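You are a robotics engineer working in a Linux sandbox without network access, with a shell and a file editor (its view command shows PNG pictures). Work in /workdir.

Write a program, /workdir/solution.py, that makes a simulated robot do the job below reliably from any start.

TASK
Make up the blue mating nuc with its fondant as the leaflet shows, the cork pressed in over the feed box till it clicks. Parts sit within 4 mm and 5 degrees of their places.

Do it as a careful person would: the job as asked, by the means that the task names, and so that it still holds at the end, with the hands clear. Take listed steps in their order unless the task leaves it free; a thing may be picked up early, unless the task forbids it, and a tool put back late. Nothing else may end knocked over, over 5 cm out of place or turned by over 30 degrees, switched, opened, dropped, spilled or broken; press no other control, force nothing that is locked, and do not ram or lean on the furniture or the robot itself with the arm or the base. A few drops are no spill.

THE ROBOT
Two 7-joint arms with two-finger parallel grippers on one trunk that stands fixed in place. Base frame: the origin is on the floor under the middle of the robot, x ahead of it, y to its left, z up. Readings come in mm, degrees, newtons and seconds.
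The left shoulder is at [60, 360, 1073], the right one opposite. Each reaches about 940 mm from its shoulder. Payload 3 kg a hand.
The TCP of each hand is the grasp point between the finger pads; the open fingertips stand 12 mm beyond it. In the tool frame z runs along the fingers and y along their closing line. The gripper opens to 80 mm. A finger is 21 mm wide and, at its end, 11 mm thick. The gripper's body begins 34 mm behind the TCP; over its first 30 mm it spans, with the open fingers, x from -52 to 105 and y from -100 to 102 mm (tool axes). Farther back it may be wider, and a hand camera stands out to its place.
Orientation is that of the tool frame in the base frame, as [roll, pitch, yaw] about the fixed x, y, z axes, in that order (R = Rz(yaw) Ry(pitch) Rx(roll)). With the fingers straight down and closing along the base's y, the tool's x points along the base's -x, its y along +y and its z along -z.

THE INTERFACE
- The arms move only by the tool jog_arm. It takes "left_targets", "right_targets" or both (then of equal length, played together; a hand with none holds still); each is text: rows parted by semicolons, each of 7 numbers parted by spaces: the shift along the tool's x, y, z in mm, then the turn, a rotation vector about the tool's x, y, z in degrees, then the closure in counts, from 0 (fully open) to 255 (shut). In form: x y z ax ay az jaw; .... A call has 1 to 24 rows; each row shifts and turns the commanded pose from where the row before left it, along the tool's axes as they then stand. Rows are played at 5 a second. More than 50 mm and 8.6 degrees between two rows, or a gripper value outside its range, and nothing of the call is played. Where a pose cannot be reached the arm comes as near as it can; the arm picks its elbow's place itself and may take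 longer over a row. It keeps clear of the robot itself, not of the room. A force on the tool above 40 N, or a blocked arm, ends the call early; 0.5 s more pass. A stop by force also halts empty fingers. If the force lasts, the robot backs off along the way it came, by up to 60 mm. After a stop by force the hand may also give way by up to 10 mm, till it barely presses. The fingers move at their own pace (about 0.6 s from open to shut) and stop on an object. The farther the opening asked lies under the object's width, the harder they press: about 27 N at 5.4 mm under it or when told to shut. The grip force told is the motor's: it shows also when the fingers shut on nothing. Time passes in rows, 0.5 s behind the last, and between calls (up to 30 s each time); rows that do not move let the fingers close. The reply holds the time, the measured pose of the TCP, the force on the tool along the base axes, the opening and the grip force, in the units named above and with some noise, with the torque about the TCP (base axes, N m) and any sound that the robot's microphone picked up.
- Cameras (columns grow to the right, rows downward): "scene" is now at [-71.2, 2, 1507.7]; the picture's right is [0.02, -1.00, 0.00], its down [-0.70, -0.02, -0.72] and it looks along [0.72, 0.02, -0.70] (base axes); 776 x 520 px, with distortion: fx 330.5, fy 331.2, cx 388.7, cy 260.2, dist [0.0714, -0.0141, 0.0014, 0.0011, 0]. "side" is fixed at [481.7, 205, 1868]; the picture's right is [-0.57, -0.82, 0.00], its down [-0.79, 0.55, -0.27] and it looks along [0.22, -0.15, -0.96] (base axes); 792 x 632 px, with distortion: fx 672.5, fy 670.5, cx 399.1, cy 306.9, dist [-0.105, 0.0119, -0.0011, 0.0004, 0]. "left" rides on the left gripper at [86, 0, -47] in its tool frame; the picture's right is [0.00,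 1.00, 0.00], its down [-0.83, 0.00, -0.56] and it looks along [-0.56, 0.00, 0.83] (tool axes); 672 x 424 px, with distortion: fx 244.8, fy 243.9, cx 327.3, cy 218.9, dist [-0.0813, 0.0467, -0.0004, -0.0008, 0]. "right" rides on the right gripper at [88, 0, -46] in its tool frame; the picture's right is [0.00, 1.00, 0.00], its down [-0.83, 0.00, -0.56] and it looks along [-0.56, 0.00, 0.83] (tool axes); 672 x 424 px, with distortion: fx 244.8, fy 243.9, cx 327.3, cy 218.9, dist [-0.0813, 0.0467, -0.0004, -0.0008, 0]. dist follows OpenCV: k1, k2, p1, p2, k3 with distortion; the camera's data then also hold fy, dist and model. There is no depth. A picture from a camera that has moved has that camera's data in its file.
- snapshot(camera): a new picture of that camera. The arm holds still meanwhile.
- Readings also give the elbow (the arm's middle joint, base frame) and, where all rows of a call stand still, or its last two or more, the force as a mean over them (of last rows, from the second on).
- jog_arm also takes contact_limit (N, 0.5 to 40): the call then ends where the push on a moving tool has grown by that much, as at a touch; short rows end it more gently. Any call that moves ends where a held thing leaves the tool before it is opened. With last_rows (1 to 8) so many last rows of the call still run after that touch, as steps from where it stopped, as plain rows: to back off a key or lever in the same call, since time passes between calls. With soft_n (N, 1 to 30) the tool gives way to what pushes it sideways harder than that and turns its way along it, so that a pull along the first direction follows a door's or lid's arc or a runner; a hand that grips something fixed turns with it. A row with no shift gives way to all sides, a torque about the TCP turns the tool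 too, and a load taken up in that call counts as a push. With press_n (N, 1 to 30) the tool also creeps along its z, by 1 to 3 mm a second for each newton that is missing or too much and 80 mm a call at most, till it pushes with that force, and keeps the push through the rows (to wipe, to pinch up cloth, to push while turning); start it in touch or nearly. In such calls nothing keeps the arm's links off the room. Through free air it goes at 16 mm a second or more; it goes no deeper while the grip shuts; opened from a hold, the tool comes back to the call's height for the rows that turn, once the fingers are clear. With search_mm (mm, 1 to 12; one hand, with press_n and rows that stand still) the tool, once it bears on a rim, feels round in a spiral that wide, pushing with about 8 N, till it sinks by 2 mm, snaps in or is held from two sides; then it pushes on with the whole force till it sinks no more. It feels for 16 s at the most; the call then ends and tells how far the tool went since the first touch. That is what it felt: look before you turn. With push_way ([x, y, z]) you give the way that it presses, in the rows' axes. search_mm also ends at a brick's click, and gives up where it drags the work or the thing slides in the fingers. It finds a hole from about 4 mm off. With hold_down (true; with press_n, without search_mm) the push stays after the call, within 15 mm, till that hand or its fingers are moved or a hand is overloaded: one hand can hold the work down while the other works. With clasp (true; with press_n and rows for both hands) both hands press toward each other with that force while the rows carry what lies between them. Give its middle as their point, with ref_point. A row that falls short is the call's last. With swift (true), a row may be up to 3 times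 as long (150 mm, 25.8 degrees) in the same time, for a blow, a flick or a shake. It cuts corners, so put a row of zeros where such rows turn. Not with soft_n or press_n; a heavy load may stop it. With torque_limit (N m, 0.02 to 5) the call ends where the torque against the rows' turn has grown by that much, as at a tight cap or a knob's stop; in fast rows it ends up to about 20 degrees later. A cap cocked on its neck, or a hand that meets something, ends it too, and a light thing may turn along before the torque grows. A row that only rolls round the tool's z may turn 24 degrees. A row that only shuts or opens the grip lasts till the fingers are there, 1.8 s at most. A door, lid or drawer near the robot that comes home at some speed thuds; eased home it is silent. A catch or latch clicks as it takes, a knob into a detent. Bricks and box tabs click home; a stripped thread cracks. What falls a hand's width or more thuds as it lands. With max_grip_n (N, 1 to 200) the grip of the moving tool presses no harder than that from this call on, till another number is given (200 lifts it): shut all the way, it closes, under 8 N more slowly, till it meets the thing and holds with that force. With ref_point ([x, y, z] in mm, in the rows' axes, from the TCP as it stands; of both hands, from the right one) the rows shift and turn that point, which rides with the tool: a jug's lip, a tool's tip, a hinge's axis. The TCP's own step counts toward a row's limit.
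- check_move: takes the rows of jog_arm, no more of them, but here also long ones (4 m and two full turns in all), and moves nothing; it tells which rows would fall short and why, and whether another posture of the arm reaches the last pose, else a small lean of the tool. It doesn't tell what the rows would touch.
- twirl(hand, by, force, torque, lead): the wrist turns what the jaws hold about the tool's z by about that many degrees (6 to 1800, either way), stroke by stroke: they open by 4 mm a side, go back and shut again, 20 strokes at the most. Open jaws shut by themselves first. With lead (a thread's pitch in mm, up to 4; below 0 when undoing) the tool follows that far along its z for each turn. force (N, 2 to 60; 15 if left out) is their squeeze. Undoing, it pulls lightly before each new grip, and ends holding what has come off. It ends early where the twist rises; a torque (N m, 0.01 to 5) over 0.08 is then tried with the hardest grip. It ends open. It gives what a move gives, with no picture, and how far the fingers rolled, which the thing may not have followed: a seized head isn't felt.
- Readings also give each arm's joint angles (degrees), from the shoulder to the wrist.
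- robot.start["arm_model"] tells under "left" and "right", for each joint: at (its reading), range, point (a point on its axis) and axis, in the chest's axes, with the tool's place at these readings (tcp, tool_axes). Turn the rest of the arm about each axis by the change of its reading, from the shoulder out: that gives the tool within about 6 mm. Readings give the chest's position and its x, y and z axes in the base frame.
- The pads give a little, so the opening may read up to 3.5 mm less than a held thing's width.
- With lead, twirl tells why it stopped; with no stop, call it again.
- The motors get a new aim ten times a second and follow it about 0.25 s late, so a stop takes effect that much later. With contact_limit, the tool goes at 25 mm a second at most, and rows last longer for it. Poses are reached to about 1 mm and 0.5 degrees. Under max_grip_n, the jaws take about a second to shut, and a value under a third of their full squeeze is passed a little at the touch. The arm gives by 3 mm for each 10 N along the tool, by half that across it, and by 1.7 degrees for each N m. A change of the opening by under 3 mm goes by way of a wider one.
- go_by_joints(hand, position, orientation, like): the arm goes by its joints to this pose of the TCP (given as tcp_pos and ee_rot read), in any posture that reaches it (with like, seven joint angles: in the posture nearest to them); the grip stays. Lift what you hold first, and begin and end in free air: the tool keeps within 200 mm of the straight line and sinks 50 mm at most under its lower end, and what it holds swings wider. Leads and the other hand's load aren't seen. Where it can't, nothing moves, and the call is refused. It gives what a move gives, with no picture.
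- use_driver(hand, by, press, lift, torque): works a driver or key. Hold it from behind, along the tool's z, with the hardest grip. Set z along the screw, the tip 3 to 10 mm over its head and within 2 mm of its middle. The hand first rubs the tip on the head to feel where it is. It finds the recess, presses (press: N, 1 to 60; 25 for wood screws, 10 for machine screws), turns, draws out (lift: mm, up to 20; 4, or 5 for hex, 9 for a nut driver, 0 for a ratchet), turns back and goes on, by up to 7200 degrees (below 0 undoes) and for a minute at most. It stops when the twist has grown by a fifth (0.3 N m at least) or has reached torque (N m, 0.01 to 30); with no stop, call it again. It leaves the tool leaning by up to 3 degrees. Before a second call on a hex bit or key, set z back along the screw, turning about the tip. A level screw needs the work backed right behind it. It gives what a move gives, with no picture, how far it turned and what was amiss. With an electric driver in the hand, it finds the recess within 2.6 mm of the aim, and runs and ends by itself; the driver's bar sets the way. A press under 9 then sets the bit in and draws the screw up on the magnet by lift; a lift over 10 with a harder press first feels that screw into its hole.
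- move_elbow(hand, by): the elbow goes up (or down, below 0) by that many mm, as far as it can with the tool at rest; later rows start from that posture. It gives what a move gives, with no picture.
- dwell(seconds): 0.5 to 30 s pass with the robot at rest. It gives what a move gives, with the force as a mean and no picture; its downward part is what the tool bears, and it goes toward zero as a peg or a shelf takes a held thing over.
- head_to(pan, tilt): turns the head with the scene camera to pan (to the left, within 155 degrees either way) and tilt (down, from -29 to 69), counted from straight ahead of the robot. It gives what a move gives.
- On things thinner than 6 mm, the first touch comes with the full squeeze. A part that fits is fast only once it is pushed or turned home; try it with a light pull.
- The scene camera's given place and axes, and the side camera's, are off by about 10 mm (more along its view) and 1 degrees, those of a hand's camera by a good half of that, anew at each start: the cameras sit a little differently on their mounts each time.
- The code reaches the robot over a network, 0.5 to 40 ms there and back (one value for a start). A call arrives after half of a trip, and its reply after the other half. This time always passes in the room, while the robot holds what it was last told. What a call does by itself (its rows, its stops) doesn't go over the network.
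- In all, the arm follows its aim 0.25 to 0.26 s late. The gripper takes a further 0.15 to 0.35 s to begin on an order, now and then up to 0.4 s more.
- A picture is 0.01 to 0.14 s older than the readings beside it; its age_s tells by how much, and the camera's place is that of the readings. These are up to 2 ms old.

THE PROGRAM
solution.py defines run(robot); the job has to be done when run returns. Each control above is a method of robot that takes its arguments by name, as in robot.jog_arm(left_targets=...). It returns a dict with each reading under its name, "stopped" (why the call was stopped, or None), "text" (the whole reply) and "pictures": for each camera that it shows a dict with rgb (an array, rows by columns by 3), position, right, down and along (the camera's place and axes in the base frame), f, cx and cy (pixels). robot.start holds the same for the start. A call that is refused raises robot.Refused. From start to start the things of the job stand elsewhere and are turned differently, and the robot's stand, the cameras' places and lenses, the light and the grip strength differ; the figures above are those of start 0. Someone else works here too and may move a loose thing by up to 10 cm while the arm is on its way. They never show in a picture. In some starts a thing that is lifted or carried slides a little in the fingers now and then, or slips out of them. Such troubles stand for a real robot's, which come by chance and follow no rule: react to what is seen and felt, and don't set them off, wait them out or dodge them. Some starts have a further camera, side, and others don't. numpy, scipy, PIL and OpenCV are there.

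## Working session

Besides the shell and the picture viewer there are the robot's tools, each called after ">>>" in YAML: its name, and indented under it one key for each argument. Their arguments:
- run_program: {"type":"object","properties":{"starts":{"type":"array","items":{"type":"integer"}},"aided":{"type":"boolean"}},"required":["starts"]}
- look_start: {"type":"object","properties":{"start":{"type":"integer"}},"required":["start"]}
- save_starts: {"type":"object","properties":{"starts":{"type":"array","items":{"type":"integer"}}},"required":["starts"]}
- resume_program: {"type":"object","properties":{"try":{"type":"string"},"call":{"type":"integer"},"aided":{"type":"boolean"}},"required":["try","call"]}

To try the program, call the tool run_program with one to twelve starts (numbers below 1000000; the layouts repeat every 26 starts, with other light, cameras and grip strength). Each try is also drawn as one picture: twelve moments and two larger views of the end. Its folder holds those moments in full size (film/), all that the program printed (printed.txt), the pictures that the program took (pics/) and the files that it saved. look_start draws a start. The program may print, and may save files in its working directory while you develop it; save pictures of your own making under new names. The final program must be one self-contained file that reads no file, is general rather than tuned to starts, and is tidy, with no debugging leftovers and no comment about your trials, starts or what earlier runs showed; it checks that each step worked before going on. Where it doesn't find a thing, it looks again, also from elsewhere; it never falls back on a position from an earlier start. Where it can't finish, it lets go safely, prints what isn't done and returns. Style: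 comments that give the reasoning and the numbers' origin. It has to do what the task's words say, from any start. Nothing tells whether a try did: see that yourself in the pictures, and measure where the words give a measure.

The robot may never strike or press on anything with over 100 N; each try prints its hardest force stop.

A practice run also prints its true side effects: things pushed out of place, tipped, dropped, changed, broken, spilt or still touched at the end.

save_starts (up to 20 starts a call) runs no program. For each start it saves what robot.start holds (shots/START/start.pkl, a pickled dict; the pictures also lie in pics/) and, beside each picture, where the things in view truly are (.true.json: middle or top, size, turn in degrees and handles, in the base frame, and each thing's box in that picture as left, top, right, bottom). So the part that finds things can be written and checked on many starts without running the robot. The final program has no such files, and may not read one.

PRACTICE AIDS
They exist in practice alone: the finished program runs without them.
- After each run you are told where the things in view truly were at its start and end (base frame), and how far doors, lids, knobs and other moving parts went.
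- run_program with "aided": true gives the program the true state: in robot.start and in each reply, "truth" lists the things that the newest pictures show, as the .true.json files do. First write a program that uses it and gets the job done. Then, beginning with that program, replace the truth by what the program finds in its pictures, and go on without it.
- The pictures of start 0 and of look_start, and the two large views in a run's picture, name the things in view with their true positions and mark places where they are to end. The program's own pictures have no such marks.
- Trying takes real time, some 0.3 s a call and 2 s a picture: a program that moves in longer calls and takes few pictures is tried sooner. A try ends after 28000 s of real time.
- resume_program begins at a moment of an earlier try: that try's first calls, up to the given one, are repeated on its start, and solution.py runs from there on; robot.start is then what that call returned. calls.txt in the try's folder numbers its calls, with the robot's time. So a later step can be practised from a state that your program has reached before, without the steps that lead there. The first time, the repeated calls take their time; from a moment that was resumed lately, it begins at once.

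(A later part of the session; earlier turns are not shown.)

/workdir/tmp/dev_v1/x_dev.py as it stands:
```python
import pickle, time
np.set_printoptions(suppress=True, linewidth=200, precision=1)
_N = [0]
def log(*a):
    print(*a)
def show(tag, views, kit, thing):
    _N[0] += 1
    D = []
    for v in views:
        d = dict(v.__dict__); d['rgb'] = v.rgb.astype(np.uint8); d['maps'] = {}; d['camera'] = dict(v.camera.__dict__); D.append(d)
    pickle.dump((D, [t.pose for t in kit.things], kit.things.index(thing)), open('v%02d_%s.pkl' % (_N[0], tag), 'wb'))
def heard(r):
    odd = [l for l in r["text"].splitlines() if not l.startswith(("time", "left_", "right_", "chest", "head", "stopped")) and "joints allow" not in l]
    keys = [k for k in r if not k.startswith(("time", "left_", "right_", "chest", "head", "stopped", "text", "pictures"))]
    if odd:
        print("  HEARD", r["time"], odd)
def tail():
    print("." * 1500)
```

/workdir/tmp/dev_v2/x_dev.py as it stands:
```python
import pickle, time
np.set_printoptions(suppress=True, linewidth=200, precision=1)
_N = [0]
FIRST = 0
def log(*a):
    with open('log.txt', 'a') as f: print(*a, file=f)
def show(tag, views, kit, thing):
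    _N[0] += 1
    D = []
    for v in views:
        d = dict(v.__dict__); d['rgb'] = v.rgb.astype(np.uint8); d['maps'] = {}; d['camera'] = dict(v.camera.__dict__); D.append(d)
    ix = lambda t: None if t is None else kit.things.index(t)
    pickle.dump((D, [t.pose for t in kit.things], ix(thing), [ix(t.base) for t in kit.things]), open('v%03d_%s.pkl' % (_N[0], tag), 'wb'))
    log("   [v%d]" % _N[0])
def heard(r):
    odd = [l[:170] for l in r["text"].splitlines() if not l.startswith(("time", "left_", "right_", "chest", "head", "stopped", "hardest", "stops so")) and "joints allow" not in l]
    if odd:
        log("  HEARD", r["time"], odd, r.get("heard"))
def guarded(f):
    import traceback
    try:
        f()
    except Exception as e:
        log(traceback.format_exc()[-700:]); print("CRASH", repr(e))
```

```bash
cd /workdir; cat dev/p1_geom.py dev/p2_parts.py
```

```text
import contextlib
import functools
import itertools

import cv2
import numpy as np
from scipy.spatial.transform import Rotation

# ---------------------------------------------------------------------------
# Poses (4 x 4 matrices; mm and degrees throughout)
# ---------------------------------------------------------------------------
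UP = np.array([0.0, 0.0, 1.0])


def shift(x=0.0, y=0.0, z=0.0):
    pose = np.eye(4)
    pose[:3, 3] = x, y, z
    return pose


def turn(x=0.0, y=0.0, z=0.0):
    """Pose that turns by the rotation vector (x, y, z)."""
    pose = np.eye(4)
    pose[:3, :3] = cv2.Rodrigues(np.radians([x, y, z], dtype=float))[0]
    return pose


def nudge(six):
    return shift(*six[:3]) @ turn(*six[3:])


def inverse(pose):
    back = np.eye(4)
    back[:3, :3] = pose[:3, :3].T
    back[:3, 3] = -pose[:3, :3].T @ pose[:3, 3]
    return back


def apply(pose, points):
    return np.asarray(points, float) @ pose[:3, :3].T + pose[:3, 3]


def raised(pose, by):
    return shift(z=by) @ pose


def six_of(pose):
    """Shift and rotation vector of a pose: the inverse of nudge."""
    return np.r_[pose[:3, 3], Rotation.from_matrix(pose[:3, :3]).as_rotvec(degrees=True)]


def heading(pose):
    return np.degrees(np.arctan2(pose[1, 0], pose[0, 0]))


def upright(pose):
    return shift(*pose[:3, 3]) @ turn(z=heading(pose))


def wrap(angle):
    return (angle + 180.0) % 360.0 - 180.0


def span(reach, step):
    return np.arange(-reach, reach + step / 2, step)


def norm(vector):
    return float(np.linalg.norm(vector))


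# ---------------------------------------------------------------------------
# Solids made of boxes
# ---------------------------------------------------------------------------
def box(x, y, z):
    """A box from three ranges; a single number stands for plus and minus that."""
    return np.array([(-r, r) if np.isscalar(r) else r for r in (x, y, z)], float).T


def corners(boxes):
    return np.array([corner for block in boxes for corner in itertools.product(*block.T)])


def carve(blocks, hollows):
    """The boxes that are left when the hollows are cut out of the blocks."""
    for hollow in hollows:
        left = []
        for block in blocks:
            if np.any(block[0] >= hollow[1]) or np.any(block[1] <= hollow[0]):
                left.append(block)
                continue
            rest = block.copy()
            for axis, side in itertools.product((1, 0, 2), (0, 1)):
                if (rest[side, axis] - hollow[side, axis]) * (2 * side - 1) > 1e-6:
                    piece = rest.copy()
                    piece[1 - side, axis] = rest[side, axis] = hollow[side, axis]
                    left.append(piece)
        blocks = left
    return blocks


def cells(low, high, step):
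    """The middles of the equal cells, about step long, between low and high."""
    count = max(1, round((high - low) / step))
    return low + (np.arange(count) + 0.5) * (high - low) / count


class Shape:
    """A solid, with sample points along its convex edges and within it for fitting it to pictures.

    rings are circular edges (x, y, z, radius, 1 if their face looks up or -1 if down); plain
    are boxes that belong to it but show no clean edges.
    """

    def __init__(self, blocks=(), hollows=(), rings=(), plain=(), step=4.0):
        solid = carve(list(blocks), hollows)
        self.boxes = np.array(solid + list(plain))
        self.bounds = np.array([self.boxes[:, 0].min(0), self.boxes[:, 1].max(0)])
        self.middle, self.size = self.bounds.mean(0), self.bounds[1] - self.bounds[0]
        self.thin = self.size[0] < 4
        # Seen from anywhere, a point within the solid is covered by the solid's own colour.
        cell = norm(self.size) / 14
        core = [point for block in solid or plain
                for point in itertools.product(*(cells(low, high, cell) for low, high in block.T))]
        self.core = np.array(core)[np.argsort(np.arange(len(core)) * 0.618 % 1)[:90]]  # an even scatter
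        points, ways, outs = [], [], []  # each point, its edge's direction, and the signs of its two faces
        for block, axis, sides in itertools.product(solid, range(3), itertools.product((0, 1), (0, 1))):
            across = [k for k in range(3) if k != axis]
            along = cells(*block[:, axis], step)
            row = np.zeros((len(along), 3))
            row[:, axis] = along
            row[:, across] = block[sides, across]
            # An edge is convex where just one of the four quadrants round it is solid.
            filled = np.zeros(len(row))
            for quadrant in itertools.product((-0.1, 0.1), repeat=2):
                probe = row.copy()
                probe[:, across] += quadrant
                probe[:, axis] += 0.013
                filled += self.contains(probe)
            points += list(row[filled == 1])
            ways += [np.eye(3)[axis]] * int(np.sum(filled == 1))
            outs += [(2 * np.array(sides) - 1) @ np.eye(3)[across]] * int(np.sum(filled == 1))
        for x, y, z, radius, face in rings:
            for angle in np.linspace(0, 2 * np.pi, 40, endpoint=False):
                points.append([x + radius * np.cos(angle), y + radius * np.sin(angle), z])
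                ways.append([-np.sin(angle), np.cos(angle), 0])
                outs.append([round(np.cos(angle)), round(np.sin(angle)), face])
        self.points, self.ways, self.outs = np.array(points), np.array(ways), np.array(outs)

    def contains(self, points):
        inside = (points[:, None] > self.boxes[:, 0]) & (points[:, None] < self.boxes[:, 1])
        return inside.all(2).any(1)


def hidden(eye, points, pose, boxes, grow=0.0):
    """Which of the points the boxes (at that pose) hide from the eye."""
    back = inverse(pose)
    start = apply(back, eye)
    way = (apply(back, points) - start).T
    pace = 1 / np.where(np.abs(way) < 1e-9, 1e-9, way)[:, :, None]

    def hits(low, high, rays):
        one, two = (low - grow - start).T[:, None] * pace[:, rays], (high + grow - start).T[:, None] * pace[:, rays]
        enter, leave = np.minimum(one, two).max(0), np.maximum(one, two).min(0)
        return ((enter < leave) & (enter < 1) & (leave > 0)).any(1)

    # Most rays miss even the box round them all.
    hit = hits(boxes[:, 0].min(0)[None], boxes[:, 1].max(0)[None], slice(None))
    if hit.any():
        hit[hit] = hits(boxes[:, 0], boxes[:, 1], hit)
    return hit


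def gap(pose_a, boxes_a, pose_b, boxes_b):
    """Least distance between two sets of boxes along a separating axis; below 0 if they overlap."""
    between = inverse(pose_a) @ pose_b
    spin = between[:3, :3]
    axes = np.vstack([np.eye(3), spin.T, np.cross(np.eye(3)[:, None], spin.T[None]).reshape(9, 3)])
    length = np.linalg.norm(axes, axis=1)
    axes = axes[length > 0.05] / length[length > 0.05, None]
    apart = (apply(between, boxes_b.mean(1))[None] - boxes_a.mean(1)[:, None]) @ axes.T
    reach_a = (boxes_a[:, 1] - boxes_a[:, 0]) / 2 @ np.abs(axes).T
    reach_b = (boxes_b[:, 1] - boxes_b[:, 0]) / 2 @ np.abs(axes @ spin).T
    return float((np.abs(apart) - reach_a[:, None] - reach_b[None]).max(2).min())


# ---------------------------------------------------------------------------
# The kit. Sizes are measured on the parts; each has its origin under its middle.
# ---------------------------------------------------------------------------
TABLE = 740.0  # height of the bench
FLOOR, RIM = 12.0, 120.0  # heights of the nuc's floor and walls
DOWN = np.diag([-1.0, 1.0, -1.0, 1.0])  # the tool with its fingers down
TIP = 12.0  # the fingertips stand this far beyond the TCP
DEPTH = 20.0  # the fingers take this much of a part: the whole length of their pads

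# Places along the nuc, whose x runs from the landing board to the vent.
GATE_X, EXCLUDER_X, FEED_X, VENT_X = -114.0, 32.2, 69.7, 114.0
FRAME_XS = -87.0, -54.0, -21.0, 12.0
HOLE_X = 70.0  # the cork's hole in the inner cover
SLOT_XS = -55.0, 0.0, 55.0  # the slots of the block that holds the three plates
NOTCH_XS = -67.5, -22.5, 22.5, 67.5  # the notches of the stand that holds the frames


def slot(x, half_width, half_length, floor):
    return box((x - half_width, x + half_width), half_length, (floor, 200))


NUC = Shape([box(123, 71, (0, RIM))],
            [slot(0, 105, 55, FLOOR), slot(GATE_X, 2.2, 29.2, 8), slot(VENT_X, 2.2, 39.2, 50),
             slot(EXCLUDER_X, 2.2, 60, FLOOR), slot(GATE_X, 10, 15, 104), slot(VENT_X, 10, 15, 104),
             *(slot(x, 11.2, 64.3, 109) for x in FRAME_XS)],
            plain=[box((-147, -123), 30, (0, 12))])
BLOCK = Shape([box(85, 45, (0, 26))], [slot(x, 2.2, 46, 6) for x in SLOT_XS])
STAND = Shape([box(90, 66, (0, 112))],
              [slot(0, 91, 54, 20), slot(0, 78, 54, -1), *(slot(x, 11, 67, 108) for x in NOTCH_XS)])
GATE = Shape([box(1.5, 28, (0, 110))], step=2.0)
VENT = Shape([box(1.5, 38, (0, 68))], step=2.0)
EXCLUDER = Shape([box(1.5, 59, (0, 106))], step=3.0)
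FEED_BOX = Shape([box(34, 54, (0, 100))], [slot(0, 31.5, 51.5, 4)])
FONDANT = Shape([box(25.2, 20.2, (0.3, 85.2))], step=3.0)  # 52 x 42 x 86; its rounded edges show 0.8 further in
FRAME = Shape([box(10, 63, (84, 94))], plain=[box(6, 52, (0, 84))], step=3.0)
COVER = Shape([box(123, 71, (0, 21))], [slot(0, 113, 61, 5)], rings=[(HOLE_X, 0, 5, 12, 1)])
ROOF = Shape([box(131, 79, (0, 36))], [box(125, 73, (-1, 30))], plain=[box(46, 10, (36, 58))])
# The cork's head is 33 across and 15 high, on a plug 24 across and 5 high.
CORK = Shape(rings=[(0, 0, 20, 16.5, 1), (0, 0, 5, 16.5, -1), (0, 0, 0, 12, -1)],
             plain=[box(16.5 * np.cos(angle), 16.5 * np.sin(angle), (5, 20)) for angle in np.radians([15, 30, 45, 60, 75])])

# Colours as ranges of hue, saturation and brightness, all taken against the grey bench.
BLUE = (188, 218), (0.28, 1), (0.25, 9)
RED = (-10, 14), (0.45, 1), (0.3, 9)
YELLOW = (37, 52), (0.52, 1), (0.4, 9)
ORANGE = (13, 32), (0.6, 1), (0.4, 9)
PINE = (28, 42), (0.27, 0.62), (0.7, 9)
TAN = (21, 32), (0.4, 0.66), (0.5, 9)
BROWN = (14, 35), (0.26, 0.72), (0.2, 1.3)
WHITE = (10, 70), (0.035, 0.3), (0.9, 9), (-180, 180), (0, 0.08), (1.7, 9)  # creamy, or neutral where it glares
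BLACK = (-180, 180), (0, 0.6), (0, 0.6)
GREY = (-180, 180), (0, 0.12), (0.45, 1.4)


class Grip:
    """A way to pinch a part, with a price for its drawbacks.

    take is the tool's pose in the part's frame as the fingers close, hold its pose once the part hangs from them.
    """

    def __init__(self, take, hold, width, price):
        self.take, self.hold, self.width, self.price = take, hold, width, price


def pinches(point, across, width, most_lean, price=0.0, most_roll=0):
    """Grips from above with the fingertips at point, closing along the heading across.

    The hand may lean about its closing line, which keeps the pads flat on the part. For more
    reach it may also roll the other way; then the part swings in line with the pads as it is lifted.
    """
    grips = []
    for half, lean, roll in itertools.product((90, -90), span(most_lean, 5), span(most_roll, 5)):
        tips = shift(*point) @ turn(z=across + half) @ DOWN
        rest = turn(y=lean) @ shift(z=-TIP)
        grips.append(Grip(tips @ turn(x=roll) @ rest, tips @ rest, width, price + abs(lean) / 10 + roll ** 2 / 12))
    return grips


def plate_grips(shape):
    """Pinches on a plate's top edge; shallow ones, or toward an end, are easier to reach but less sure."""
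    end = shape.size[1] / 2 - 13
    return [grip for y in np.linspace(-end, end, 5) for less in (0, 7)
            for grip in pinches((0, y, shape.size[2] - DEPTH + less), 0, 3, 50, abs(y) / 10 + less)]


def lid_presses(top):
    """Presses along the sides and at the ends of the cover or the roof, clear of its rim, hole or handle."""
    spots = [((x, y, top), 0) for x in (-55, 0, 55) for y in (-42, 42)] + [((x, 0, top), 90) for x in (-94, 94)]
    return [grip for point, across in spots for grip in pinches(point, across, 50, 40, norm(point[:2]) / 40)]


class Thing:
    """A thing on the bench. Its pose is None while it is not known; base is the thing that it stands in.

    Some are laid out in a holder, at one of its berths. twins are the turns that leave it the same.
    presses are ways to set the spread fingertips on its top, to slide it.
    """

    def __init__(self, name, shape, colour, grips=(), holder=None, berths=(), twins=2, presses=()):
        self.name, self.shape, self.colour, self.grips, self.presses = name, shape, colour, grips, presses
        self.holder, self.berths = holder, berths
        self.twins = np.array([turn(z=360 * k / twins) for k in range(twins)])
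        self.pose = self.base = None

    @property
    def placed(self):
        return self.base not in (None, self.holder)

    def rides_on(self, other):
        return self.base is not None and (self.base is other or self.base.rides_on(other))

    def nearest_twin(self, pose, like):
        return max(pose @ self.twins, key=lambda twin: np.trace(twin[:3, :3].T @ like[:3, :3]))


class Kit:
    def __init__(self):
        self.nuc = Thing("nuc", NUC, BLUE, twins=1)
        self.block = Thing("slotted block", BLOCK, BROWN)
        self.stand = Thing("frame stand", STAND, BROWN)
        slots, notches = [shift(x, 0, 6) for x in SLOT_XS], [shift(x, 0, 24) for x in NOTCH_XS]
        self.gate = Thing("entrance gate", GATE, RED, plate_grips(GATE), self.block, slots)
        self.vent = Thing("vent screen", VENT, BLACK, plate_grips(VENT), self.block, slots)
        self.excluder = Thing("queen excluder", EXCLUDER, YELLOW, plate_grips(EXCLUDER), self.block, slots)
        level = FEED_BOX.size[2] - DEPTH
        walls = [((x, 0, level), 0) for x in (-32.7, 32.7)] + [((0, y, level), 90) for y in (-52.7, 52.7)]
        self.feed_box = Thing("feed box", FEED_BOX, ORANGE, pinches((0, 0, level), 0, 68, 30)
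                              + [grip for point, across in walls for grip in pinches(point, across, 2.5, 30, 3)])
        # In the feed box there is room for the fingers only beside a block's narrow way, and only above its top.
        grips = pinches((0, 0, 71), 90, 42, 35) + pinches((0, 0, 71), 0, 52, 35, 20)
        presses = pinches((0, 0, 86), 90, 12, 0) + pinches((0, 0, 86), 0, 12, 0)
        self.fondant = [Thing("fondant block", FONDANT, WHITE, grips, presses=presses) for _ in range(2)]
        self.frames = [Thing("comb frame", FRAME, PINE, pinches((0, 0, 80), 0, 20, 20), self.stand, notches)
                       for _ in range(4)]
        rims = [((x, y, 7), 90, abs(x) / 30) for x in span(80, 40) for y in (-66, 66)]
        rims += [((x, 0, 7), 0, 4) for x in (-118, 118)]
        grips = [grip for point, across, price in rims for grip in pinches(point, across, 10, 25, price, 5)]
        self.cover = Thing("inner cover", COVER, PINE, grips, twins=1, presses=lid_presses(5))
        self.cork = Thing("cork", CORK, TAN, twins=12,
                          grips=[grip for across in range(0, 180, 15) for z in (7, 11)
                                 for grip in pinches((0, 0, z), across, 33, 40, z - 7)])
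        grips = [grip for z in (38, 41, 44) for x in span(25, 25)
                 for grip in pinches((x, 0, z), 90, 20, 25, (z - 38) / 2 + abs(x) / 8, 10)]
        self.roof = Thing("roof", ROOF, WHITE, grips, presses=lid_presses(36))
        # The most conspicuous come first: what is found helps to rule out look-alikes.
        self.things = [self.nuc, self.roof, self.cover, *self.frames, self.stand, self.feed_box,
                       self.excluder, self.gate, self.block, self.vent, *self.fondant, self.cork]

    @property
    def known(self):
        return [thing for thing in self.things if thing.pose is not None]

    def around(self, *but):
        """The (pose, boxes) of all known things but the given ones."""
        return [(thing.pose, thing.shape.boxes) for thing in self.known if thing not in but]

    def relocate(self, thing, pose):
        """Give a thing a new pose; what stands in it goes along."""
        if thing.pose is not None:
            pose = thing.nearest_twin(pose, thing.pose)
            for rider in self.known:
                if rider.rides_on(thing):
                    rider.pose = pose @ inverse(thing.pose) @ rider.pose
        thing.pose = pose

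    @property
    def cruise(self):
        """A height that clears everything, even with a load that has slid in the fingers."""
        tops = [apply(thing.pose, corners([thing.shape.bounds]))[:, 2].max() for thing in self.known]
        return max([TABLE + RIM, *tops]) + 35
```

```bash
cd /workdir; cat dev/p3_vision.py dev/x_dev.py
```

```text
# ---------------------------------------------------------------------------
# Pictures, and fitting shapes to their edges
# ---------------------------------------------------------------------------
def sample(image, pixels):
    """Bilinear values of an image at an array of (column, row) places."""
    count = pixels.size // 2
    grid = np.zeros((count // 200 + 1, 200, 2), np.float32)  # remap takes no very long rows
    grid.reshape(-1, 2)[:count] = pixels.reshape(-1, 2)
    values = cv2.remap(image, grid, None, cv2.INTER_LINEAR, borderMode=cv2.BORDER_REPLICATE)
    return values.reshape(-1, *image.shape[2:])[:count].reshape(pixels.shape[:-1] + image.shape[2:])


def directions(image, blur):
    """Edge directions as (cos, sin) of their double angle, faded out under a slope of 0.03 a pixel."""
    smooth = cv2.GaussianBlur(image, (0, 0), 0.7)
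    gx, gy = (np.atleast_3d(cv2.Sobel(smooth, cv2.CV_32F, *order, scale=0.125)) for order in ((1, 0), (0, 1)))
    xx, yy, xy = (gx * gx).mean(2), (gy * gy).mean(2), (gx * gy).mean(2)
    return cv2.GaussianBlur(np.dstack([xx - yy, 2 * xy]) / (xx + yy + 0.03 ** 2)[..., None], (0, 0), blur)


class Camera:
    """What is learnt about a hand camera: its mounting error, and the colour that it gives the grey bench."""

    def __init__(self):
        self.error = np.eye(4)
        self.grey = None


class View:
    """One picture of a hand camera; screens are the (pose, boxes) of the hands that block the sight."""

    def __init__(self, picture, camera, screens):
        self.camera, self.screens = camera, screens
        self.told = shift(*picture["position"])
        axes = np.array([picture["right"], picture["down"], picture["along"]], float).T
        self.told[:3, :3] = Rotation.from_matrix(axes).as_matrix()
        self.focal = np.array([picture["f"], picture.get("fy", picture["f"])], float)
        self.middle = np.array([picture["cx"], picture["cy"]], float)
        self.dist = np.array(picture.get("dist", np.zeros(5)), float)
        self.rgb = np.asarray(picture["rgb"], np.float32)
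        self.size = np.array(self.rgb.shape[1::-1])
        self.maps = {}

    @property
    def pose(self):
        return self.told @ self.camera.error

    def project(self, points, pose=None):
        """Pixels of base points. Points behind or far beside the camera land off the picture."""
        back = inverse(self.pose if pose is None else pose)
        local = back[:3, :3] @ np.reshape(points, (-1, 3)).T + back[:3, 3:]
        x, y = np.clip(local[:2] / np.maximum(local[2], 1.0), -3, 3)
        k1, k2, p1, p2, k3 = self.dist
        r2 = x * x + y * y
        capped = np.minimum(r2, 3.0)  # the lens polynomial holds only out to the picture's corners
        radial = 1 + capped * (k1 + capped * (k2 + capped * k3)) + 2 * p1 * y + 2 * p2 * x
        pixels = np.empty((len(x), 2))
        pixels[:, 0] = (x * radial + p2 * r2) * self.focal[0] + self.middle[0]
        pixels[:, 1] = (y * radial + p1 * r2) * self.focal[1] + self.middle[1]
        return pixels.reshape(*np.shape(points)[:-1], 2)

    def within(self, pixels, margin=4):
        column, row = pixels[..., 0], pixels[..., 1]
        return (column > margin) & (row > margin) & (column < self.size[0] - 1 - margin) & (row < self.size[1] - 1 - margin)

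    def sees(self, points, others=()):
        """Which base points are in the picture, clear of the hands and of the other things."""
        seen = self.within(self.project(points))
        eye = self.pose[:3, 3]
        for pose, boxes in self.screens:
            seen[seen] = ~hidden(eye, points[seen], pose, boxes, grow=1.5)
        for pose, boxes in others:
            seen[seen] = ~hidden(eye, points[seen], pose, boxes, grow=-0.2)
        return seen

    def outline(self, shape, pose, others=()):
        """Indices of the shape's edge points that this view would show at that pose."""
        return np.flatnonzero(self.sees(apply(pose, shape.points), [(pose, shape.boxes), *others]))

    def bench_colour(self):
        """The commonest colour on the bench's plane."""
        grid = np.array(list(itertools.product(range(560, 1000, 20), range(-500, 500, 20), [TABLE])))
        colours = sample(cv2.GaussianBlur(self.rgb, (0, 0), 1.5), self.project(grid[self.sees(grid)]))
        casts = np.log(colours[:, ::2] + 1) - np.log(colours[:, 1:2] + 1)
        alike = np.linalg.norm(casts[:, None] - casts, axis=2) < 0.025
        return np.median(colours[alike[alike.sum(1).argmax()]], 0)

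    def tint(self, colour):
        """1 where the picture has that colour, else 0."""
        if colour not in self.maps:
            hsv = cv2.cvtColor(cv2.GaussianBlur(self.rgb, (0, 0), 0.7) / self.camera.grey, cv2.COLOR_RGB2HSV)
            self.maps[colour] = np.zeros(hsv.shape[:2], np.float32)
            for low, high in np.reshape(colour, (-1, 3, 2)).transpose(0, 2, 1):
                hsv[..., 0] = low[0] + (hsv[..., 0] - low[0]) % 360
                self.maps[colour][((hsv >= low) & (hsv <= high)).all(2)] = 1
        return self.maps[colour]

    def values(self, image, points):
        """What an image of this view holds at base points; 0 outside it."""
        pixels = self.project(points)
        return sample(image, pixels) * self.within(pixels, 0)

    def without(self, image, things):
        """A copy of an image of this view with those things and the hand's own fingers blanked out."""
        image, (hand, boxes) = image.copy(), self.screens[0]
        hulls = [apply(thing.pose, FRAME.points if thing.shape is FRAME else corners([thing.shape.bounds])) for thing in things]
        for hull in hulls + [apply(hand, corners([finger])) for finger in boxes[:8]]:
            cv2.fillConvexPoly(image, cv2.convexHull(self.project(hull).round().astype(np.int32)), 0)
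        return image

    def grain(self, blur):
        """The picture's edge directions. Logarithms make them the same in dim and bright light."""
        if blur not in self.maps:
            self.maps[blur] = directions(np.log(self.rgb + 15), blur)
        return self.maps[blur]

    def agreement(self, shape, some, poses, grain):
        """For each pose, how well the grain runs along some edge points of the shape (-1 to 1)."""
        spins = poses[:, :3, :3].transpose(0, 2, 1)
        world = shape.points[some] @ spins + poses[:, None, :3, 3]
        pixels = self.project(world)
        along = self.project(world + shape.ways[some] @ spins) - pixels
        tx, ty = along[..., 0], along[..., 1]
        field = sample(grain, pixels)
        score = ((ty * ty - tx * tx) * field[..., 0] - 2 * tx * ty * field[..., 1]) / (tx * tx + ty * ty + 1e-9)
        # An edge counts only if one of its faces is turned to the camera.
        eyes = (self.pose[:3, 3] - poses[:, None, :3, 3]) @ poses[:, :3, :3]
        facing = ((eyes - shape.points[some]) * shape.outs[some] > 0).any(2)
        return (score * facing * self.within(pixels)).sum(1) / (facing.sum(1) + 1)

    def edges(self, points, ways, reach):
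        """Look across each edge point for a colour step within reach pixels.

        Gives which points have one, and for those the step's pixel and the edge's normal.
        """
        pixels = self.project(points)
        along = self.project(points + ways) - pixels
        along /= np.linalg.norm(along, axis=1, keepdims=True) + 1e-9
        normal = along[:, ::-1] * [1, -1]
        steps = np.arange(-reach - 1, reach + 1.01, 0.5)
        line = pixels[:, None] + normal[:, None] * steps[:, None]
        colour = sum(sample(self.rgb, line + k * along[:, None]) for k in (-1, 0, 1)) / 3
        slope = np.linalg.norm(colour[:, 2:] - colour[:, :-2], axis=2)
        before, here, after = slope[:, :-2], slope[:, 1:-1], slope[:, 2:]
        offsets = steps[2:-2]
        # 4 grey levels a pixel lies above the cameras' grain; near steps count more than far ones.
        worth = np.sqrt(here) * np.exp(-(offsets / reach) ** 2) * ((here >= before) & (here > after) & (here > 4))
        rows, best = np.arange(len(points)), worth.argmax(1)
        found = worth[rows, best] > 0
        a, b, c = before[rows, best], here[rows, best], after[rows, best]
        offset = offsets[best] + 0.25 * (a - c) / np.minimum(a - 2 * b + c, -1e-6)
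        return found, (pixels + normal * offset[:, None])[found], normal[found]


def spread(pose, frame, ranges):
    """All poses on a grid round pose; ranges maps a freedom of frame (0 to 5) to its values."""
    local = inverse(frame) @ pose
    grid = np.zeros((int(np.prod([len(v) for v in ranges.values()])), 6))
    grid[:, list(ranges)] = list(itertools.product(*ranges.values()))
    moves = np.tile(np.eye(4), (len(grid), 1, 1))
    moves[:, :3, :3] = Rotation.from_rotvec(grid[:, 3:], degrees=True).as_matrix()
    moves[:, :3, 3] = grid[:, :3]
    return frame @ moves @ local


def sweep(views, shape, pose, frame, ranges, blur, others=()):
    """The pose of the grid whose edges agree best with the views."""
    poses = spread(pose, frame, ranges)
    total = np.zeros(len(poses))
    for view in views:
        shown = view.outline(shape, pose, others)
        if len(shown):
            few = shown[::len(shown) // 150 + 1]
            total += len(shown) * view.agreement(shape, few, poses, view.grain(blur))
    return poses[total.argmax()] if total.any() else pose


def matches(view, shape, pose, reach, others=()):
    """Edge points of the shape that are found in the view, their pixels and normals; and how many were sought."""
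    shown = view.outline(shape, pose, others)
    if not len(shown):
        return np.zeros((0, 3)), np.zeros((0, 2)), np.zeros((0, 2)), 0
    found, pixels, normals = view.edges(apply(pose, shape.points[shown]), shape.ways[shown] @ pose[:3, :3].T, reach)
    return shape.points[shown][found], pixels, normals, len(shown)


def solve(misses, start, sigma, noise):
    """Gauss-Newton on pixel misses with Cauchy weights and a prior of sigma round zero."""
    x = start.copy()
    free = np.flatnonzero(sigma > 0)
    base = misses(x)
    slopes = np.array([(misses(x + 0.01 * np.eye(len(x))[k]) - base) / 0.01 for k in free]).T
    for _ in range(6):
        miss = base + slopes @ (x - start)[free]
        # Neighbouring points err together, so each counts as a quarter of a measurement.
        weight = 0.25 / (noise ** 2 + miss ** 2)
        stiff = (slopes.T * weight) @ slopes + np.diag(sigma[free] ** -2.0)
        x[free] -= np.linalg.solve(stiff, slopes.T @ (weight * miss) + x[free] / sigma[free] ** 2)
    return x


def refine(views, shape, pose, frame, sigma, others=(), reaches=(3, 2, 1.5, 1.5), first=None):
    """Fit the pose to the views' edges, moving it in frame with a prior of sigma (6 numbers).

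    The fit begins at first, if given, while the prior stays centred on pose.
    """
    local = inverse(frame) @ pose
    x = np.zeros(6) if first is None else six_of(inverse(frame) @ first @ inverse(local))
    for reach in reaches:
        seen = [(view, *matches(view, shape, frame @ nudge(x) @ local, reach, others)) for view in views]

        def misses(six):
            moved = frame @ nudge(six) @ local
            return np.concatenate([((view.project(apply(moved, points)) - pixels) * normals).sum(1)
                                   for view, points, pixels, normals, _ in seen])

        x = solve(misses, x, np.array(sigma, float), reach / 5)
    return frame @ nudge(x) @ local


def support(views, shape, pose, others=()):
    """The share of the shape's visible edge points that have an edge within 0.8 pixels."""
    hits = sought = 0
    for view in views:
        points, pixels, normals, count = matches(view, shape, pose, 1.5, others)
        hits += np.sum(np.abs(((view.project(apply(pose, points)) - pixels) * normals).sum(1)) < 0.8)
        sought += count
    return hits / max(sought, 12)


def calibrate(views, shape, pose):
    """Find the cameras' mounting errors together with the pose of a shape that stands on the table.

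    Each view is first fitted by itself, since the errors (about 6 mm and 0.6 degrees)
    put the edges further off than they can be matched in one go.
    """
    cameras = list(dict.fromkeys(view.camera for view in views))
    own = []
    for view in views:
        alone = sweep([view], shape, pose, pose, {0: span(21, 3), 1: span(21, 3), 2: span(8, 4), 5: span(3, 1.5)}, 2.0)
        own.append(refine([view], shape, alone, alone, [9, 9, 9, 2, 2, 2], reaches=(5, 4, 3, 2, 1.5)))
    x = np.zeros(6 + 6 * len(cameras))
    sigma = np.array([30, 30, 0, 0, 0, 10] + [8, 8, 8, 1, 1, 1] * len(cameras), float)
    for noise in (5, 2, 0.6, 0.3, 0.3):
        seen = [(view, *matches(view, shape, alone, 1.5)) for view, alone in zip(views, own)]

        def misses(every):
            errors = {camera: nudge(six) for camera, six in zip(cameras, every[6:].reshape(-1, 6))}
            moved = pose @ nudge(every[:6])
            return np.concatenate([
                ((view.project(apply(moved, points), view.told @ errors[view.camera]) - pixels) * normals).sum(1)
                for view, points, pixels, normals, _ in seen])

        x = solve(misses, x, sigma, noise)
        if noise < 1:
            own = [pose @ nudge(x[:6])] * len(views)
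            for camera, six in zip(cameras, x[6:].reshape(-1, 6)):
                camera.error = nudge(six)
    return own[0]


def tints(views, thing, pose, others):
    """For each point of the thing's core that is in sight, whether it has the thing's colour."""
    core = apply(pose, thing.shape.core)
    return np.concatenate([view.values(view.tint(thing.colour), core)[view.sees(core, others)] for view in views])


def credit(views, thing, pose, others):
    """How well the views bear out the thing at that pose, by its edges and its colour (0 to 1)."""
    shown = tints(views, thing, pose, others)
    # With under a sixth of it in sight a thing counts as less and less seen.
    colour = shown.sum() / max(len(shown), len(thing.shape.core) / 6)
    return min(1.0, colour / 0.8) * support(views, thing.shape, pose, others)


def proposals(view, tint, thing, rest, centre, reach, count):
    """The likeliest poses of the thing within reach of centre.

    tint marks its colour in the view; rest is its pose but for place and heading.
    """
    shape = thing.shape
    grid = np.array(list(itertools.product(centre[0] + span(reach[0], 6), centre[1] + span(reach[1], 6), [0.0])))
    core = apply(rest, shape.core[np.linspace(0, len(shape.core) - 1, 24).astype(int)])
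    # First by colour alone, with the points spun round so that the heading does not matter.
    spun = np.array([apply(turn(z=137.5 * k), point) for k, point in enumerate(core)])
    share = view.values(tint, grid[:, None] + spun).mean(1)
    grid, share = grid[share > 0.08], share[share > 0.08]
    # The same colour all round speaks for something larger, such as the leaflet.
    top = apply(rest, shape.middle)
    ring = np.array([apply(turn(z=angle), [0.75 * norm(shape.size), 0, top[2]]) for angle in range(0, 360, 30)])
    alone = 1 - 0.9 * view.values(tint, grid[:, None] + ring).mean(1)
    best = np.argsort(-share * alone)[:1200]
    grid, alone = grid[best], alone[best]
    # Then for each heading, in steps that move a corner by 10 mm.
    found = np.zeros((0, 5))
    for yaw in np.arange(0, 360 / len(thing.twins), min(10.0, np.degrees(20 / norm(shape.size[:2])))):
        share = view.values(tint, grid[:, None] + apply(turn(z=yaw), core)).mean(1)
        found = np.vstack([found, np.c_[share * alone, grid, np.full(len(grid), yaw)][share > 0.45]])
    if not len(found):
        return []
    found = found[np.argsort(-found[:, 0])[:5000]]
    poses = np.tile(np.eye(4), (len(found), 1, 1))
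    poses[:, :3, :3] = Rotation.from_euler("z", found[:, 4], degrees=True).as_matrix()
    poses[:, :3, 3] = found[:, 1:4]
    poses = poses @ rest
    # Last by the edges that show from half of all sides, blurred by half a step of the grid.
    eyes = [top + [250 * x, 250 * y, 400] for x in (-1, 1) for y in (-1, 1)]
    hid = sum(hidden(eye, apply(rest, shape.points), rest, shape.boxes, grow=-0.2).astype(int) for eye in eyes)
    shown = np.flatnonzero(hid <= 2)
    blur = float(np.clip(round(3 * view.focal[0] / (view.pose[2, 3] - top[2])), 2, 6))
    grain = view.grain(blur) / 2 + directions(tint, blur)  # the outline of its colour tells the most
    score = found[:, 0] * view.agreement(shape, shown[::len(shown) // 90 + 1], poses, grain)
    chosen = []
    while len(chosen) < count and score.max() > 0:
        best = score.argmax()
        chosen.append(poses[best])
        score[(np.linalg.norm(found[:, 1:3] - found[best, 1:3], axis=1) < 16)
              & (np.abs(wrap((found[:, 4] - found[best, 4]) * len(thing.twins))) < 30 * len(thing.twins))] = 0
    return chosen


def fit_resting(views, thing, pose, others, reach=4.0):
    """Fit a thing that rests within about reach mm of pose."""
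    shape = thing.shape
    frame = shift(*pose[:3, 3]) @ turn(z=heading(pose))
    swing = 0.0 if shape is CORK else min(6.0, np.degrees(2 * reach / norm(shape.size[:2])))
    lean = 2.0 if shape.thin else 0.0  # a plate leans that far in its slot
    ranges = {0: span(reach, reach / 3), 1: span(reach, reach / 3), 4: np.unique([-lean, 0, lean]),
              5: np.unique(np.linspace(-swing, swing, 5))}
    first = sweep(views, shape, pose, frame, ranges, 1.2, others)
    return refine(views, shape, first, frame, [3, 3, 0, 0, lean / 2, swing], others)


def fit_in_berth(views, thing, berth, others):
    """Fit a plate that stands in a slot, or a frame that hangs in a notch: it can only slide along it and lean."""
    lean = 2.0 if thing.shape.thin else 0.0
    first = sweep(views, thing.shape, berth, berth, {1: span(9, 1.5), 4: np.unique([-lean, 0, lean])}, 1.2, others)
    fits = [refine(views, thing.shape, berth, berth, [0.7, 4, 0, 0, lean, 0.3], others, first=pose)
            for pose in (first, berth @ turn(y=lean), berth @ turn(y=-lean))]
    # Thin things have few edges to place them by, so the middle of the berth is preferred.
    return max(fits, key=lambda pose: credit(views, thing, pose, others) - norm((pose - berth)[:3, 3]) / 60)
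import pickle, time
np.set_printoptions(suppress=True, linewidth=200, precision=1)
_N = [0, 0]
FIRST = 0
def log(*a):
    with open('log.txt', 'a') as f: print(*a, file=f)
def show(tag, views, kit, thing):
    _N[0] += 1
    D = []
    for v in views:
        d = dict(v.__dict__); d['rgb'] = v.rgb.astype(np.uint8); d['maps'] = {}; d['camera'] = dict(v.camera.__dict__); D.append(d)
    ix = lambda t: None if t is None else kit.things.index(t)
    pickle.dump((D, [t.pose for t in kit.things], ix(thing), [ix(t.base) for t in kit.things]), open('v%03d_%s.pkl' % (_N[0], tag), 'wb'))
    log("   [v%d]" % _N[0])
def heard(r, arguments):
    _N[1] += 1
    odd = [l[:170] for l in r["text"].splitlines() if not l.startswith(("time", "left_", "right_", "chest", "head", "stopped", "hardest", "stops so")) and "joints allow" not in l]
    if odd:
        log("  HEARD", r["time"], odd, r.get("heard"))
def guarded(f):
    import traceback
    try:
        f()
    except Exception as e:
        log(traceback.format_exc()[-700:]); print("CRASH", repr(e))
```

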